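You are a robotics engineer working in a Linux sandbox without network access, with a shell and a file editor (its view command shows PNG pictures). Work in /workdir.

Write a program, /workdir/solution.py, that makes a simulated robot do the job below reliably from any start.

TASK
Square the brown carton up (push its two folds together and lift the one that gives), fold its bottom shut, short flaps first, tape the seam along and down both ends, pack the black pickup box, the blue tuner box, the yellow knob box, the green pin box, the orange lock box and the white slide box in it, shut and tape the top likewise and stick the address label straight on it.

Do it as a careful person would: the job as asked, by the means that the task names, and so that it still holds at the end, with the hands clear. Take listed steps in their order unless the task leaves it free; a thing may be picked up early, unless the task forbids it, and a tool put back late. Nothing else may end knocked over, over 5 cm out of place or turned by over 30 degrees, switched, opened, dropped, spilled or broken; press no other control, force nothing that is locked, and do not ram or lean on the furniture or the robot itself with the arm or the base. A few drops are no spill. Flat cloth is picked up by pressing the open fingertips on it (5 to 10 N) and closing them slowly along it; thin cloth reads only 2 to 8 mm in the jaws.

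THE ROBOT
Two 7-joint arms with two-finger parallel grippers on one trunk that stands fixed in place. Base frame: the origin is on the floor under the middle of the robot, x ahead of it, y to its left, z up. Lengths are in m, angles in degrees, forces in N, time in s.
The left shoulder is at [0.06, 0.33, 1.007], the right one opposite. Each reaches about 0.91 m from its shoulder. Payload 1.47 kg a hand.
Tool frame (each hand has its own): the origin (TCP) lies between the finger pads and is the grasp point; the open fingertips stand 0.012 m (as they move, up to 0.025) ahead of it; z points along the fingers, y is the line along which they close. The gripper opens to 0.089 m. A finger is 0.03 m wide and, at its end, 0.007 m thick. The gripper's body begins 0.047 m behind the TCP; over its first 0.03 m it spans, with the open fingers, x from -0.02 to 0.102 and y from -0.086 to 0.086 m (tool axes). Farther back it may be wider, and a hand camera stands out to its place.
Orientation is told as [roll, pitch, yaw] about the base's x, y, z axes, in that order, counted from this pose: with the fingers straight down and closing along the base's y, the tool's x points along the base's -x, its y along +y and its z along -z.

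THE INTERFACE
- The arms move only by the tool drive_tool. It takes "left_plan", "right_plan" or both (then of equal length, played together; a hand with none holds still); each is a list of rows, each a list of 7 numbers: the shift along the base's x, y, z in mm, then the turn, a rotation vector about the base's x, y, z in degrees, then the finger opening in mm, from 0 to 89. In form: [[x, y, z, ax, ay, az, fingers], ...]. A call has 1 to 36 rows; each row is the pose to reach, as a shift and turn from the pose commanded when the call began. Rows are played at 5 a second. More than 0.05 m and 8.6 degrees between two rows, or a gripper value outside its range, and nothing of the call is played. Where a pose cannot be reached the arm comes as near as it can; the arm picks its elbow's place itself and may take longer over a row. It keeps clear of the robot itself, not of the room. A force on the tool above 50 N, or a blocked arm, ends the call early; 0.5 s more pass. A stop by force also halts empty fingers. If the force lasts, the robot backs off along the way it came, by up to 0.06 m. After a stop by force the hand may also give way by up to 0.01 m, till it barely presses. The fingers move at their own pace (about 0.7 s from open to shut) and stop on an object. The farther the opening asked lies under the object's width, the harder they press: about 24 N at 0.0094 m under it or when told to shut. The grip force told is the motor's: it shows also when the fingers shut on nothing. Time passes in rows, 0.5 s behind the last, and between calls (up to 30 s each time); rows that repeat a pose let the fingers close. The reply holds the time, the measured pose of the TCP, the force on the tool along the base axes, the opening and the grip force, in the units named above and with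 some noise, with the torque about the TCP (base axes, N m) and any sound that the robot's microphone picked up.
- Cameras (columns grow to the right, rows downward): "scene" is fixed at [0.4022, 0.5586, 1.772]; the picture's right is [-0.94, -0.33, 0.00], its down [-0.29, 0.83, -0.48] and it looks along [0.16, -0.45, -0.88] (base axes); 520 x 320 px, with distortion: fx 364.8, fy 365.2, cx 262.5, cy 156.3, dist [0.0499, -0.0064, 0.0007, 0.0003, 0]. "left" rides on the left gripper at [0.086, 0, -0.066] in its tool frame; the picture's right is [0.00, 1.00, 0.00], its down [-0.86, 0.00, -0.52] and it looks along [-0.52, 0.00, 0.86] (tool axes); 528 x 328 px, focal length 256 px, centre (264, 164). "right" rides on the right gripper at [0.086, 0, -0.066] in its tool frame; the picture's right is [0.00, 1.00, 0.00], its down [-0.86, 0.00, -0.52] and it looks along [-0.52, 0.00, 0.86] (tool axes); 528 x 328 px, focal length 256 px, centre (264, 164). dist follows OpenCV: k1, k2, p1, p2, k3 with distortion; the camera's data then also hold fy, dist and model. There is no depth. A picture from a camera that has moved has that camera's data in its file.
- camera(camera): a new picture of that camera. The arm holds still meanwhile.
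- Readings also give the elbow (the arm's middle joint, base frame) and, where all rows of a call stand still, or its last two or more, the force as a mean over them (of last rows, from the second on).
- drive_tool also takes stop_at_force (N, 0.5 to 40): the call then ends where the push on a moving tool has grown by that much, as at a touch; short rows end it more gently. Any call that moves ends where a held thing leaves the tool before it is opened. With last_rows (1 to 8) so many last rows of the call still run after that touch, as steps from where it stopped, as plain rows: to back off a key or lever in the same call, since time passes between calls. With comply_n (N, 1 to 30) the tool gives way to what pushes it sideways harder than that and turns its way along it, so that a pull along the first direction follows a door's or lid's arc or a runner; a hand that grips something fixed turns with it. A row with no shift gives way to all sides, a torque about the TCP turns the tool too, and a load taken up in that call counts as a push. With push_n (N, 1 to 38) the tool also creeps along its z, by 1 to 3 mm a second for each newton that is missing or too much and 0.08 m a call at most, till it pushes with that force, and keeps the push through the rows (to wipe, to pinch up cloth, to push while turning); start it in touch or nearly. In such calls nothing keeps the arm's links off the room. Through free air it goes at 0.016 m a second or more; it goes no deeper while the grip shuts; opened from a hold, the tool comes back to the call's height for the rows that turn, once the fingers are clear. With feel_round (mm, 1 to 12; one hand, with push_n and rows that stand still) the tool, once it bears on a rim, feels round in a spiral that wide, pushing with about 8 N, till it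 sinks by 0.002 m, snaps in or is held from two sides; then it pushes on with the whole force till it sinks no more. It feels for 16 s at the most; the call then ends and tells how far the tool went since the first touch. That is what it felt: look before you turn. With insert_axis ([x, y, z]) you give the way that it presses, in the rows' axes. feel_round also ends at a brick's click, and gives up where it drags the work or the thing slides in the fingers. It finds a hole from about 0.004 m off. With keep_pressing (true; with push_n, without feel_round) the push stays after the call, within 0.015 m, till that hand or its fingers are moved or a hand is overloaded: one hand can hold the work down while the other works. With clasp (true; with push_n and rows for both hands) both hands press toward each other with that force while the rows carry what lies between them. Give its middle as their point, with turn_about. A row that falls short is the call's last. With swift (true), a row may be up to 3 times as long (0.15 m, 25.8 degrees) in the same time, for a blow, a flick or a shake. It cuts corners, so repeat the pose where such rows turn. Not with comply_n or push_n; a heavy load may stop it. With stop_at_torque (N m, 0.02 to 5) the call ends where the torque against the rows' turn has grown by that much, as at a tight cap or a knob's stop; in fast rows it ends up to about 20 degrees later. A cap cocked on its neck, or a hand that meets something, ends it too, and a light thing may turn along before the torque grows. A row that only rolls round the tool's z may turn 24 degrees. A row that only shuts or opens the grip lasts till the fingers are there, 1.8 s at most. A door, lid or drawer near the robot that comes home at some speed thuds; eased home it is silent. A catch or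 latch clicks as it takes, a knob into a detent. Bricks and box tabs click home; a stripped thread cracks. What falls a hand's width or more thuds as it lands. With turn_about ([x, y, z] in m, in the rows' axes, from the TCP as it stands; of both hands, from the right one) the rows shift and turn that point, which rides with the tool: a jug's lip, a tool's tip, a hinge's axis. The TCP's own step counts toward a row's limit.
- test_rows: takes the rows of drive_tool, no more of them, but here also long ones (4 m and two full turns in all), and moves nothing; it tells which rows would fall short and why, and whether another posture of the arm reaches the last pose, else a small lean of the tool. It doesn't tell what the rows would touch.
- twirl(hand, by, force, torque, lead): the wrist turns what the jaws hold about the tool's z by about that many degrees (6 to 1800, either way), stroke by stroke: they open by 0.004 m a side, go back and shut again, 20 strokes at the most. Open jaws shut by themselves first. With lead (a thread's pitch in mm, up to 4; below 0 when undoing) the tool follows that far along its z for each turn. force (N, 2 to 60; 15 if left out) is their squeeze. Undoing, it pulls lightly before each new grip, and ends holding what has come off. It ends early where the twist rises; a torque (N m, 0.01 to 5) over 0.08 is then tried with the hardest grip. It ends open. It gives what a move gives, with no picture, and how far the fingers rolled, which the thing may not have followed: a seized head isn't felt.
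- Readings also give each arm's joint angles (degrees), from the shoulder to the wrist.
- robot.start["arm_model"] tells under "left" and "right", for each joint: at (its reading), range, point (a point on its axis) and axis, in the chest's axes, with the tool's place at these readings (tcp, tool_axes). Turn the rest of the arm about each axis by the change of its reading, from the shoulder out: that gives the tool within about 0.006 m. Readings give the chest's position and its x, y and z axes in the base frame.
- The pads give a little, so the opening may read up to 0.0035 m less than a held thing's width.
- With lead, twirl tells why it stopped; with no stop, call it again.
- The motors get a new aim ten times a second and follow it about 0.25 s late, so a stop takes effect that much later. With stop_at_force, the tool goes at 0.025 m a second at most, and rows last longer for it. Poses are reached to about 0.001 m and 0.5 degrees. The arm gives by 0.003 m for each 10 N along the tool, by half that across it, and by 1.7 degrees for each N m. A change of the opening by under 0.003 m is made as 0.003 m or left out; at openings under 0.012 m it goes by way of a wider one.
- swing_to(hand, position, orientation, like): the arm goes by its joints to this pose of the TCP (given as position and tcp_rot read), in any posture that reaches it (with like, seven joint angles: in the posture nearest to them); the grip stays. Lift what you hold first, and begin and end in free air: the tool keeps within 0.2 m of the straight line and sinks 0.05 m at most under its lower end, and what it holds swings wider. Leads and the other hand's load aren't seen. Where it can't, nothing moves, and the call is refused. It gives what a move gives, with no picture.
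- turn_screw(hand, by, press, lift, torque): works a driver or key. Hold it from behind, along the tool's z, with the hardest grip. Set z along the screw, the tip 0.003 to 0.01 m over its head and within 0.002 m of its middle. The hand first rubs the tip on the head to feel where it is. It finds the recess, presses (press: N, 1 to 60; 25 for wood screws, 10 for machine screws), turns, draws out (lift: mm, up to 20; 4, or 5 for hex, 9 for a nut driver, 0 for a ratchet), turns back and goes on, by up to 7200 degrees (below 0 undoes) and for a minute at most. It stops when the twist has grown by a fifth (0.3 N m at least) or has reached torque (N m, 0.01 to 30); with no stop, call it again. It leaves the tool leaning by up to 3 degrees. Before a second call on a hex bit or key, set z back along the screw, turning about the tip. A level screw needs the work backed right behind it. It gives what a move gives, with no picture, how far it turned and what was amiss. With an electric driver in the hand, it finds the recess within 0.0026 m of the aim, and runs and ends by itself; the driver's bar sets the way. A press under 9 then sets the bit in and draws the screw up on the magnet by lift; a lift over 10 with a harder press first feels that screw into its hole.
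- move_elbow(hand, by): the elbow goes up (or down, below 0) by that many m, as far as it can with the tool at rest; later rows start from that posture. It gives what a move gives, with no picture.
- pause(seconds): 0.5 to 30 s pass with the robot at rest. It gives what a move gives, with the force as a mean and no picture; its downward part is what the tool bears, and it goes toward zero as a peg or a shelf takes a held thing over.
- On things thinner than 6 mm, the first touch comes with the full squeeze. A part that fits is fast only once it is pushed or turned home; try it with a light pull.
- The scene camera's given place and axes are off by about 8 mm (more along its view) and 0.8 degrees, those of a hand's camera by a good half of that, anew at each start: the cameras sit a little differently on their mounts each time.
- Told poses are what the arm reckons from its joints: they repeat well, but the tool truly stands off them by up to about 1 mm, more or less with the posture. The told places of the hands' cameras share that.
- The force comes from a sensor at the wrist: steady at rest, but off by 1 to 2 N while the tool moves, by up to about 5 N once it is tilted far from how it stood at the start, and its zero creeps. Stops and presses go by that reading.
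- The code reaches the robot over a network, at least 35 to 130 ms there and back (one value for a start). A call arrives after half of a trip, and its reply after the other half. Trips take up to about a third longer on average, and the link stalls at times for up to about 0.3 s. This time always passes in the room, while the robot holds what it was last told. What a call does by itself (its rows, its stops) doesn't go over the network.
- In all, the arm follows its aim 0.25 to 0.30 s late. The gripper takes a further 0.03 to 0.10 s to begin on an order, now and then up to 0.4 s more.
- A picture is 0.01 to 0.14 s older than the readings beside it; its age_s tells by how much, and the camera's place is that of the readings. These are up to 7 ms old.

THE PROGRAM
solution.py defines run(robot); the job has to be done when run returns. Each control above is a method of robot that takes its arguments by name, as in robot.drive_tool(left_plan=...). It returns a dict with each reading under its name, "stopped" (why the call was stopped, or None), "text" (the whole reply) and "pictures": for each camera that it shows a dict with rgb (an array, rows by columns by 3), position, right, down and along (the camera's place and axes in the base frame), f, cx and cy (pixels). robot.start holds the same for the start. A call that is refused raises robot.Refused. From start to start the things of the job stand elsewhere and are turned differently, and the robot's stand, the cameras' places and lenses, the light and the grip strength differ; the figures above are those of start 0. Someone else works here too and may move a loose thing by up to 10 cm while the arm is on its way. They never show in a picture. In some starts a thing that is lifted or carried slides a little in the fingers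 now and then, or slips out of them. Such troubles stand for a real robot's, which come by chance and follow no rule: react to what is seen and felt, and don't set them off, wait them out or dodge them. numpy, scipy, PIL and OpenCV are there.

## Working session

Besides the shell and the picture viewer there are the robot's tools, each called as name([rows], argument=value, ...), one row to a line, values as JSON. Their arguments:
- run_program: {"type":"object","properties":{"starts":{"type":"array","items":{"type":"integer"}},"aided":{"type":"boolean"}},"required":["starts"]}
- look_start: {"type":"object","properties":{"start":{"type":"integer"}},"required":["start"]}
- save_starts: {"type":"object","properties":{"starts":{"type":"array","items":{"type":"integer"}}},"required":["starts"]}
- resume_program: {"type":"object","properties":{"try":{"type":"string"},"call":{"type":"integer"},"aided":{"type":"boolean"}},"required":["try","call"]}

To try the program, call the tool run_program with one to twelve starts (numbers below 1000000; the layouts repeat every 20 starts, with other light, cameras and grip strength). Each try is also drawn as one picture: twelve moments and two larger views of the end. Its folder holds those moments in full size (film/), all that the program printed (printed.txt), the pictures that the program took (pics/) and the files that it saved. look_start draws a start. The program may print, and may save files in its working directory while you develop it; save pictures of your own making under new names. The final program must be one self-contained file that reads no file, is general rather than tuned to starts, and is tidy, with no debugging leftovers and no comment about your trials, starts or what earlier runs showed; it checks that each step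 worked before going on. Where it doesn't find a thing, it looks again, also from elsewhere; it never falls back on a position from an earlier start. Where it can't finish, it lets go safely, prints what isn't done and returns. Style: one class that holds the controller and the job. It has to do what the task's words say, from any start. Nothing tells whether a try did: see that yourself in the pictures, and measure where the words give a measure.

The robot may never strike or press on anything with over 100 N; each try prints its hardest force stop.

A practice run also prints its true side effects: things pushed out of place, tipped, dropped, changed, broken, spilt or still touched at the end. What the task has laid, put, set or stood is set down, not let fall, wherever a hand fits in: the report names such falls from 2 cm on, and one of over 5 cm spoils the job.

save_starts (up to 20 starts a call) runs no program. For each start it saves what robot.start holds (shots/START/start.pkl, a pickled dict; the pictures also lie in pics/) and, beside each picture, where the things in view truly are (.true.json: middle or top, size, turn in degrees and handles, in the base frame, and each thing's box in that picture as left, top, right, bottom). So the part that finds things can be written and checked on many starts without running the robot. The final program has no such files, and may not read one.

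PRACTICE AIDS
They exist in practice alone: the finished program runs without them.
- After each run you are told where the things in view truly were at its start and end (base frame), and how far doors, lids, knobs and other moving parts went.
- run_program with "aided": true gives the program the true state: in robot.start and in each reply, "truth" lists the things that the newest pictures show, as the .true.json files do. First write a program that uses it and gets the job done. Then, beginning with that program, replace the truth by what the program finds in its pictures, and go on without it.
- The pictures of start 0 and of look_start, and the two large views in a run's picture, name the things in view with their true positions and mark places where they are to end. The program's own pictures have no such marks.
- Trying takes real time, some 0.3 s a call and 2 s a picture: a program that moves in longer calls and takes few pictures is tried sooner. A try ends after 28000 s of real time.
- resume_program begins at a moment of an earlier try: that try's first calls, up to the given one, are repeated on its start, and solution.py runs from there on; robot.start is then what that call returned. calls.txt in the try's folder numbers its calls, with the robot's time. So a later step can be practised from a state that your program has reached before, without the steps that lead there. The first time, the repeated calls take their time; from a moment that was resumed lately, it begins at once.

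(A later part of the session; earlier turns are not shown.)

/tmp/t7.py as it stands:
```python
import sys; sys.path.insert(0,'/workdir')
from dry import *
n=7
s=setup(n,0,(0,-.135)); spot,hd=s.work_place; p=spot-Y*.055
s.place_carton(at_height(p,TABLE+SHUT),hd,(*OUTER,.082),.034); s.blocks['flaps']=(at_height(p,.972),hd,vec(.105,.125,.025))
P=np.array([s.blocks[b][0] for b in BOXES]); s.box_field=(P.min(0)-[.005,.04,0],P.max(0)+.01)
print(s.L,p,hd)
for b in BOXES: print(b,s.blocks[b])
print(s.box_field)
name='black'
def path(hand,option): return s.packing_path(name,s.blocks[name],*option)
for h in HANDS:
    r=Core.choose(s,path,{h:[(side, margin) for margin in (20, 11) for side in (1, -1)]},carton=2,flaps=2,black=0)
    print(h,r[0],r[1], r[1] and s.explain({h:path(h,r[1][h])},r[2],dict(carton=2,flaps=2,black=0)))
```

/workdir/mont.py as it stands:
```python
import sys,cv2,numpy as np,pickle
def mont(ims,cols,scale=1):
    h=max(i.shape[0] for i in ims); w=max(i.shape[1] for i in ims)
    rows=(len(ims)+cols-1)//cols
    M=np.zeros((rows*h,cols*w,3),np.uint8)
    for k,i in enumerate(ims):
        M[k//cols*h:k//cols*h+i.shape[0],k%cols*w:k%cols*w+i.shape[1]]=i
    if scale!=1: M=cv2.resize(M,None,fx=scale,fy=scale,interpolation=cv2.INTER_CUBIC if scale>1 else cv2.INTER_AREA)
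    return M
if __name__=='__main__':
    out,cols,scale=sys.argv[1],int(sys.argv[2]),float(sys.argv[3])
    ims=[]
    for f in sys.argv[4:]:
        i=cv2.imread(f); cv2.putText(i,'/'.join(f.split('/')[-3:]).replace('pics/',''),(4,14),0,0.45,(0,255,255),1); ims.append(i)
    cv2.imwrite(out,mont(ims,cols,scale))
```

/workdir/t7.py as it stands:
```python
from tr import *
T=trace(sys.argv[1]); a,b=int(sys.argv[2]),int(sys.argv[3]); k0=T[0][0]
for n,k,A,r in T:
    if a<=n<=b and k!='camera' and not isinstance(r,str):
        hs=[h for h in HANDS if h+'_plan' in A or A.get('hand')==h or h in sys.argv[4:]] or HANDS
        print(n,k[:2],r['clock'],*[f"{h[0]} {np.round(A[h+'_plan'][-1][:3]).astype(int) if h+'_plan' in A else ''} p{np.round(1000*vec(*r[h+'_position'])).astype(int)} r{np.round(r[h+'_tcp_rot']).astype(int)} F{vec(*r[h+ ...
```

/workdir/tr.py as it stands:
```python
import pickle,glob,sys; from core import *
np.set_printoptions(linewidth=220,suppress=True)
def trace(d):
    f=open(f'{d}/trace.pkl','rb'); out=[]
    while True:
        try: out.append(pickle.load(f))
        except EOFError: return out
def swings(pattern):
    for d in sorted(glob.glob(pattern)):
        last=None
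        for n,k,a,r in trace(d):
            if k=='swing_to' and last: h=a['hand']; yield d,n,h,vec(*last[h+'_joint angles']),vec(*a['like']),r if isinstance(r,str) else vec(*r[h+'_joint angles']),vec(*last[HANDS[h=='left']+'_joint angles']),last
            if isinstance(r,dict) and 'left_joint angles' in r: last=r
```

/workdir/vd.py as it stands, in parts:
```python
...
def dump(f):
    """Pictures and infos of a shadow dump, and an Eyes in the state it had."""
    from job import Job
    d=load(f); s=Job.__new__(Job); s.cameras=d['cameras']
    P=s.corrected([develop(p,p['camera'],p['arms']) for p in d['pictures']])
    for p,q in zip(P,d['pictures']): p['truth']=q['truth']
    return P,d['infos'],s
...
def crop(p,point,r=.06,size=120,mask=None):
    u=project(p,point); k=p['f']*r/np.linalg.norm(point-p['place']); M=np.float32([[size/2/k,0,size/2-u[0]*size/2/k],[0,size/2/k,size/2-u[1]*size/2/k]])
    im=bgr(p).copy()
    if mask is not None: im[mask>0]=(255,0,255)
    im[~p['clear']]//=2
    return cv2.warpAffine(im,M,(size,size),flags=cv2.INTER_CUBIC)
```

```bash
cd /workdir; cut -c1-330 runs/091_start53/log.txt
```

```text
#214 t=323 STEP 5 tape the bottom from one end
   look: [(25, 50, 180)] cost 0.3 L 0.0 R 0.3 gap 289
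#218 t=326  d13 gun [0.77] err [1.1 0.5 0. ] -0.7 at [ 0.562 -0.552] 20
   tape_half: [(30, 1), 0] cost 1.3 L 0.4 R 0.8 gap 55
#232 t=343  d14 there True [ 0.61  0.62 -0.86 -1.55 -0.26 -1.49] true off [ 0 -1  0  0  3  0  1 -1]
#238 t=351  d15 regun [0.75] err [-0.5  1.4  0. ] 0.1 at [ 0.561 -0.551] 21
#243 t=362  d16 seat [0.69] [ 2.1 -0.6 -1.4 -0.9] w 22.0 err [ 0.3 -0.5 -1. ]
[123,18 d9 5N*] [123,42 d9 5N] [79,64 d7 8N*] [55,64 d7 8N*] [32,64 d7 8N*] [8,64 d7 8N*] [-15,64 d7 8N*] #258 t=384 STEP 6 put the tape gun back
#260 t=385  d17 seat [0.68] [ 2.  -0.4 -1.4 -0.6] w 22.0 err [ 0.4 -0.5 -1.4]
   look: [(25, 50, -90)] cost 0.4 L 0.0 R 0.4 gap 324
#272 t=407  d18 gun [0.76] err [1.7 1.6 0. ] -0.1 at [ 0.573 -0.546] 21
#272 t=407 STEP 7 give the carton a quarter turn
   look: [(25, 50, 0), (25, 50, -90)] cost 0.8 L 0.5 R 0.3 gap 314
#280 t=415  d19 carton [0.55 1.  ] [ 491 -247  -66   89   90   90   90   90    0    0] err [0 0 1 0 0 0 0 0] 
   turn_carton: [(-25, 35, 90), (-45, 25, 180)] cost 1.2 L 0.7 R 0.5 gap 178
#290 t=426  d20 there True [ 0.53  0.52  0.42 -1.2  -0.06  0.08] true off [ 0  0 -1  0  0  0  0  0]
   look: [(25, 50, 90), (25, 50, -90)] cost 0.8 L 0.4 R 0.4 gap 302
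#302 t=452  d21 carton [0.56 1.  ] [ 495 -245   21   90   90   90   90   90    0    0] err [0 1 0 1 0 0 0 0] 
#302 t=452 STEP 8 give the carton a quarter turn
   look: [(25, 50, 90), (25, 50, -90)] cost 0.6 L 0.3 R 0.3 gap 302
#307 t=456  d22 carton [0.56 1.  ] [ 496 -244   21   90   90   90   90   90    0    0] err [1 1 0 1 0 0 0 0] 
   turn_carton: [(-25, 35, 90), (-45, 25, 180)] cost 1.3 L 0.8 R 0.5 gap 187
#314 t=463  d23 there True [ 0.51  0.5  -0.28 -0.53  0.27 -0.41] true off [-1 -1  0 -1  0  0  0  0]
   look: [(25, 50, 90), (25, 50, -90)] cost 0.8 L 0.4 R 0.4 gap 302
#327 t=491  d24 carton [0.5 1. ] [ 500 -242  -69   89   90   90   90   90    0    0] err [0 0 0 0 0 0 0 0] 
#327 t=491 STEP 9 tape the bottom from the other end
   look: [(25, 50, -90)] cost 0.4 L 0.0 R 0.4 gap 466
#331 t=495  d25 gun [0.74] err [1.1 1.3 0. ] -0.2 at [ 0.572 -0.547] 21
   tape_half: [(30, 1), 0] cost 1.3 L 0.4 R 0.8 gap 55
#341 t=507  d26 there True [ 0.43  0.46 -1.52  2.    0.01  3.17] true off [0 0 0 0 0 0 0 0]
#346 t=514  d27 regun [0.76] err [0.1 2.1 0. ] 0.1 at [ 0.571 -0.546] 21
#351 t=525  d28 seat [0.68] [ 1.8 -0.3 -0.3 -0.9] w 22.0 err [-0.4 -0.4 -1.3]
[123,18 d11 5N*] [123,42 d11 5N*] [79,64 d6 7N*] [55,64 d6 7N*] [32,64 d6 7N*] [8,64 d6 7N*] [-15,64 d6 8N*] #366 t=547 STEP 10 put the tape gun back
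#368 t=548  d29 seat [0.65] [ 1.8 -0.8  0.6 -0. ] w 22.0 err [-0.7 -0.4 -0.6]
   look: [(25, 50, -90)] cost 0.4 L 0.0 R 0.4 gap 339
#380 t=570  d30 gun [0.75] err [1.5 0.6 0. ] -0.3 at [ 0.574 -0.545] 21
#380 t=570 STEP 11 lay it on its side
#380 t=570 paused
```

View /workdir/runs/091_start53/film.png

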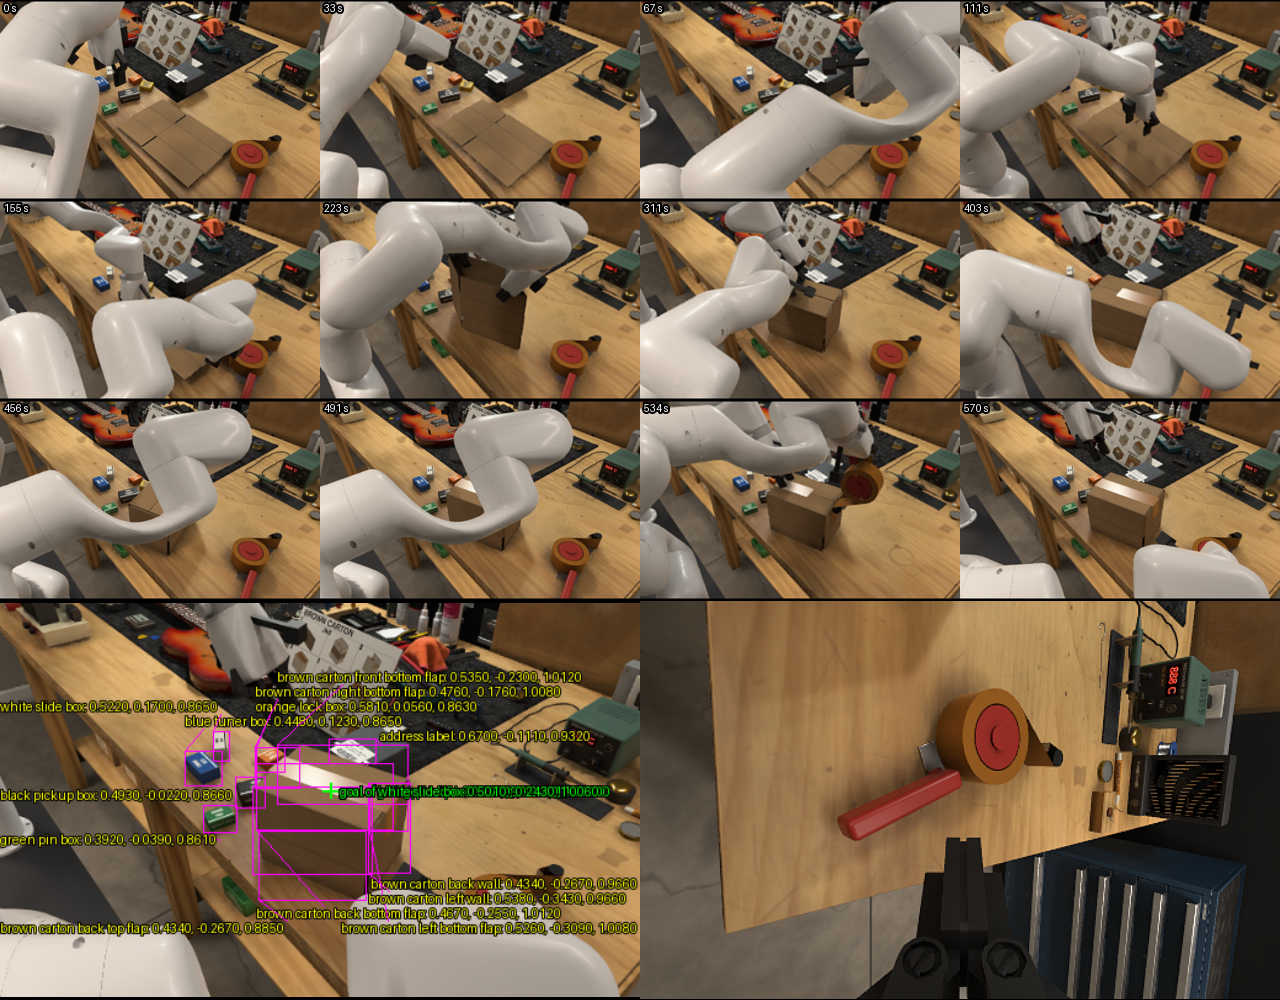

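```bash
cd /workdir; cat > t24.py <<'EOF'
from tr import *
for d in sorted(glob.glob(sys.argv[1])):
    print(d[5:],' '.join(f"{n}:{l[7:].replace(', ',',')}" for n,k,A,r in trace(d) if not isinstance(r,str) for l in r['text'].split('\n') if l.startswith('heard')).replace('rip','r'))
EOF
python t24.py 'runs/091*'; python t24.py 'runs/090_start4[09]'; python t7.py runs/090_start49 352 366 right | cut -c1-220
python - <<'EOF'
from vd import *
ims=[]
for f in (19,21,24):
    P,I,s=dump(f'runs/091_start53/look{f:03}.pkl'); st=I[-1]['found']
    ims.append(np.hstack([crop(p,vec(st[0],st[1],.97),.16,400) for p in P]))
cv2.imwrite('v/a.png',np.vstack(ims))
EOF
```

```text
091_start53 249:r 253:r 254:r 255:r 256:r 257:r 258:r 261:snap 357:r 358:r 359:r 362:r 363:r 364:r 365:r 366:r 369:snap
090_start40 275:r 278:r 279:r 282:r 283:r 284:r 291:snap 311:r 312:r 314:r 315:r 317:r 318:r 319:r 324:r 327:r 329:r 333:snap 769:r 771:r,snap,r 773:r 774:r 777:r 778:r 779:r 785:snap 806:r 807:r 808:r 809:r 810:r 811:r 812:r 816:r 819:r 820:r,snap,r 823:snap
090_start49 311:r 314:r 315:r 318:r 319:r 320:r 325:snap 346:r 347:r 348:r 349:r 350:r 351:r 352:r 353:r 357:r 358:r 361:snap 786:r 787:r,snap,r 789:r 790:r 793:r 794:r 795:r 799:snap 838:r 855:snap 863:r 868:r 869:r 870:r 871:r 872:r 873:r 874:r 877:r 879:r,snap,r 882:snap
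352 dr 524.5 r [-14  21   0] p[ 455   20 1147] r[-68 -19  72] F[-0.8 -0.1  0.5] w21.9/28 heard: rip
353 dr 526.5 r [ -5   7 -15] p[ 447   30 1129] r[-66 -20  72] F[-2.8  2.9 -4.7] w21.9/28 heard: rip
354 dr 527.5 r [ 1 -2  0] p[ 447   28 1129] r[-66 -20  72] F[-3.2  3.8 -4.5] w21.9/28
355 dr 528.5 r [ 1 -1  0] p[ 447   28 1129] r[-65 -20  72] F[-3.6  4.3 -4.4] w21.9/28
356 dr 529.5 r [ 1 -1  0] p[ 448   28 1129] r[-65 -20  72] F[-4.3  4.6 -4.4] w21.9/28
357 dr 531.1 r [  0   0 -23] p[ 448   27 1107] r[-65 -20  72] F[-4.   4.9 -4.1] w21.9/29 heard: rip
358 dr 532.7 r [  0   0 -23] p[ 448   27 1084] r[-65 -20  72] F[-4.   4.8 -4.3] w21.9/28 heard: rip
359 dr 534.1 r [-17  24   0] p[ 435   47 1085] r[-66 -19  72] F[-1.   0.3 -4.7] w21.9/28
360 dr 535.7 l [ 0  0 65] p[ 616  -96 1090] r[  37  -18 -159] F[ 1.5 -0.1  0.4] w0.0/23 r  p[ 436   47 1085] r[-67 -19  72] F[-0.7  0.4 -5.1] w21.9/28
361 dr 538.3 r [  0   0 111] p[ 436   47 1197] r[-67 -19  72] F[-1.   0.2 -5.2] w21.9/28 heard: snap
362 sw 539.4 r  p[ 401   14 1317] r[-67 -19  72] F[-0.8  0.7 -5.4] w21.9/28
363 sw 540.8 r  p[ 477 -174 1263] r[-37 -38  14] F[-1.   1.  -4.2] w21.9/28
364 sw 542.2 r  p[ 457 -340 1224] r[ -6 -33 -52] F[-0.2  1.1 -4.5] w21.9/28
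365 sw 543.6 r  p[ 384 -449 1202] r[   6  -15 -109] F[-0.4  0.8 -4.2] w21.9/28
366 sw 545.0 r  p[ 300 -500 1200] r[   0    0 -160] F[-0.9 -0.2 -4.1] w21.9/28
```

View /workdir/v/a.png

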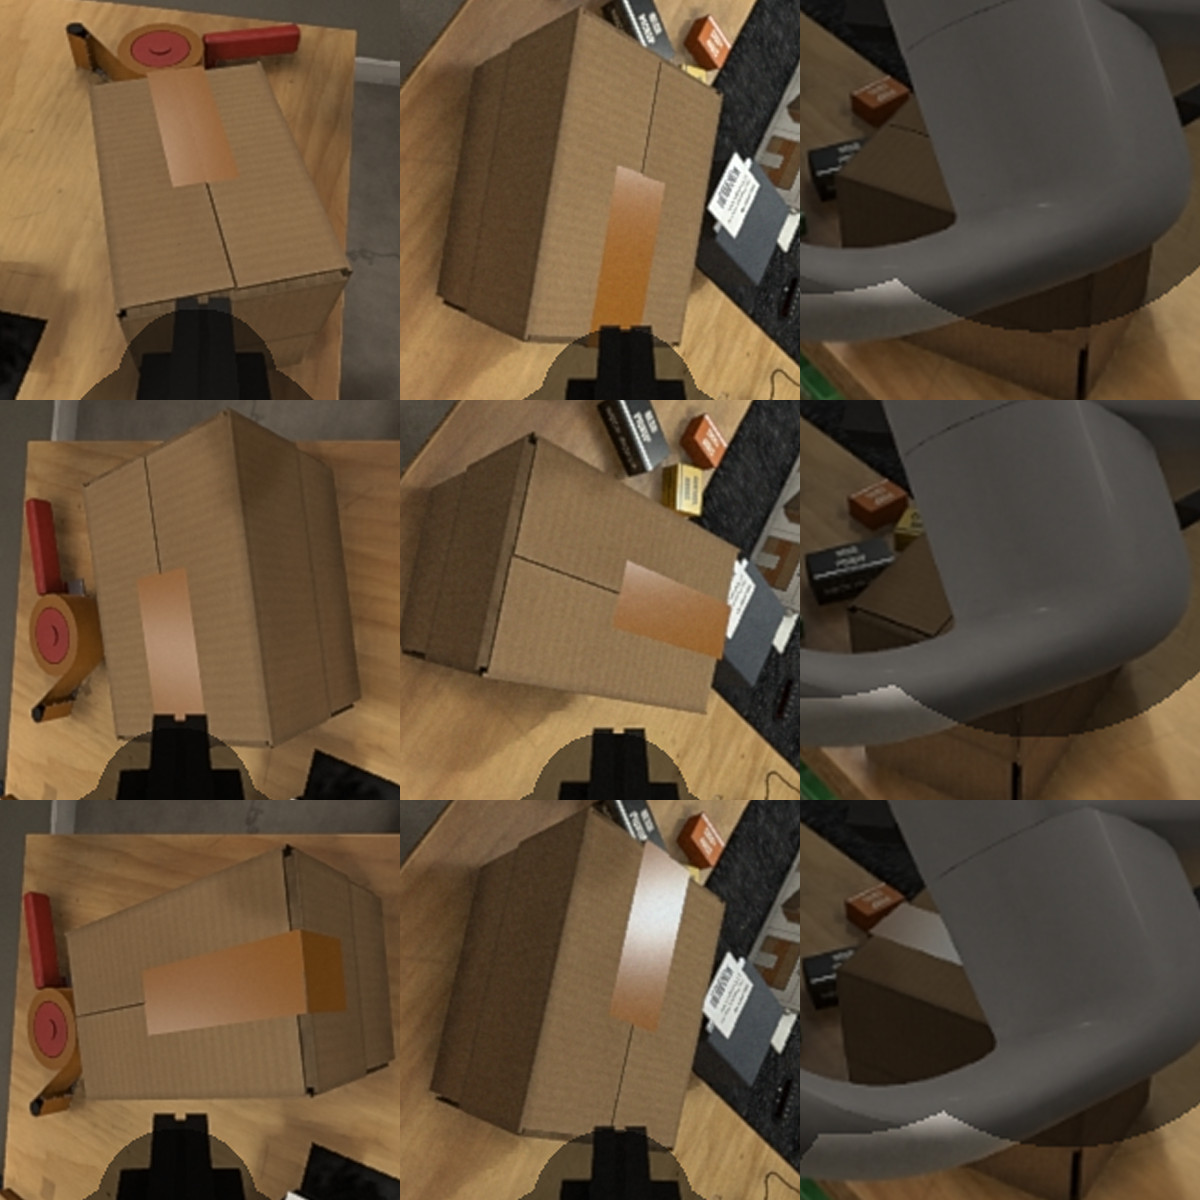

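```bash
cd /workdir && wc -l *.py | tail -60
```

```text
    48 aik.py
   205 base.py
   526 core.py
   102 dev.py
    55 dry.py
    18 drypack.py
    11 ed.py
    38 exp_square.py
   225 eyes.py
    25 fake.py
     5 full_aided.py
     3 full_shadow.py
    41 geo.py
   891 job.py
    59 kin.py
    14 label_resume.py
     5 mkres.py
    15 mont.py
    97 shadow.py
   270 sight.py
     3 solution.py
    45 steps.py
     9 t1.py
    18 t10.py
     8 t11.py
    16 t12.py
    12 t13.py
    20 t14.py
    31 t15.py
     5 t16.py
    14 t17.py
    12 t18.py
    30 t19.py
    17 t2.py
    29 t20.py
    15 t21.py
    14 t22.py
    17 t23.py
     3 t24.py
     9 t3.py
    10 t4.py
    13 t5.py
    16 t6.py
     6 t7.py
    11 t8.py
     9 t9.py
    14 t_box.py
    12 t_cal.py
    31 t_cal2.py
    21 t_carton.py
    19 t_eyes.py
    27 t_flat.py
    24 t_gun.py
     7 t_held.py
    13 tr.py
    43 vd.py
  3256 total
```

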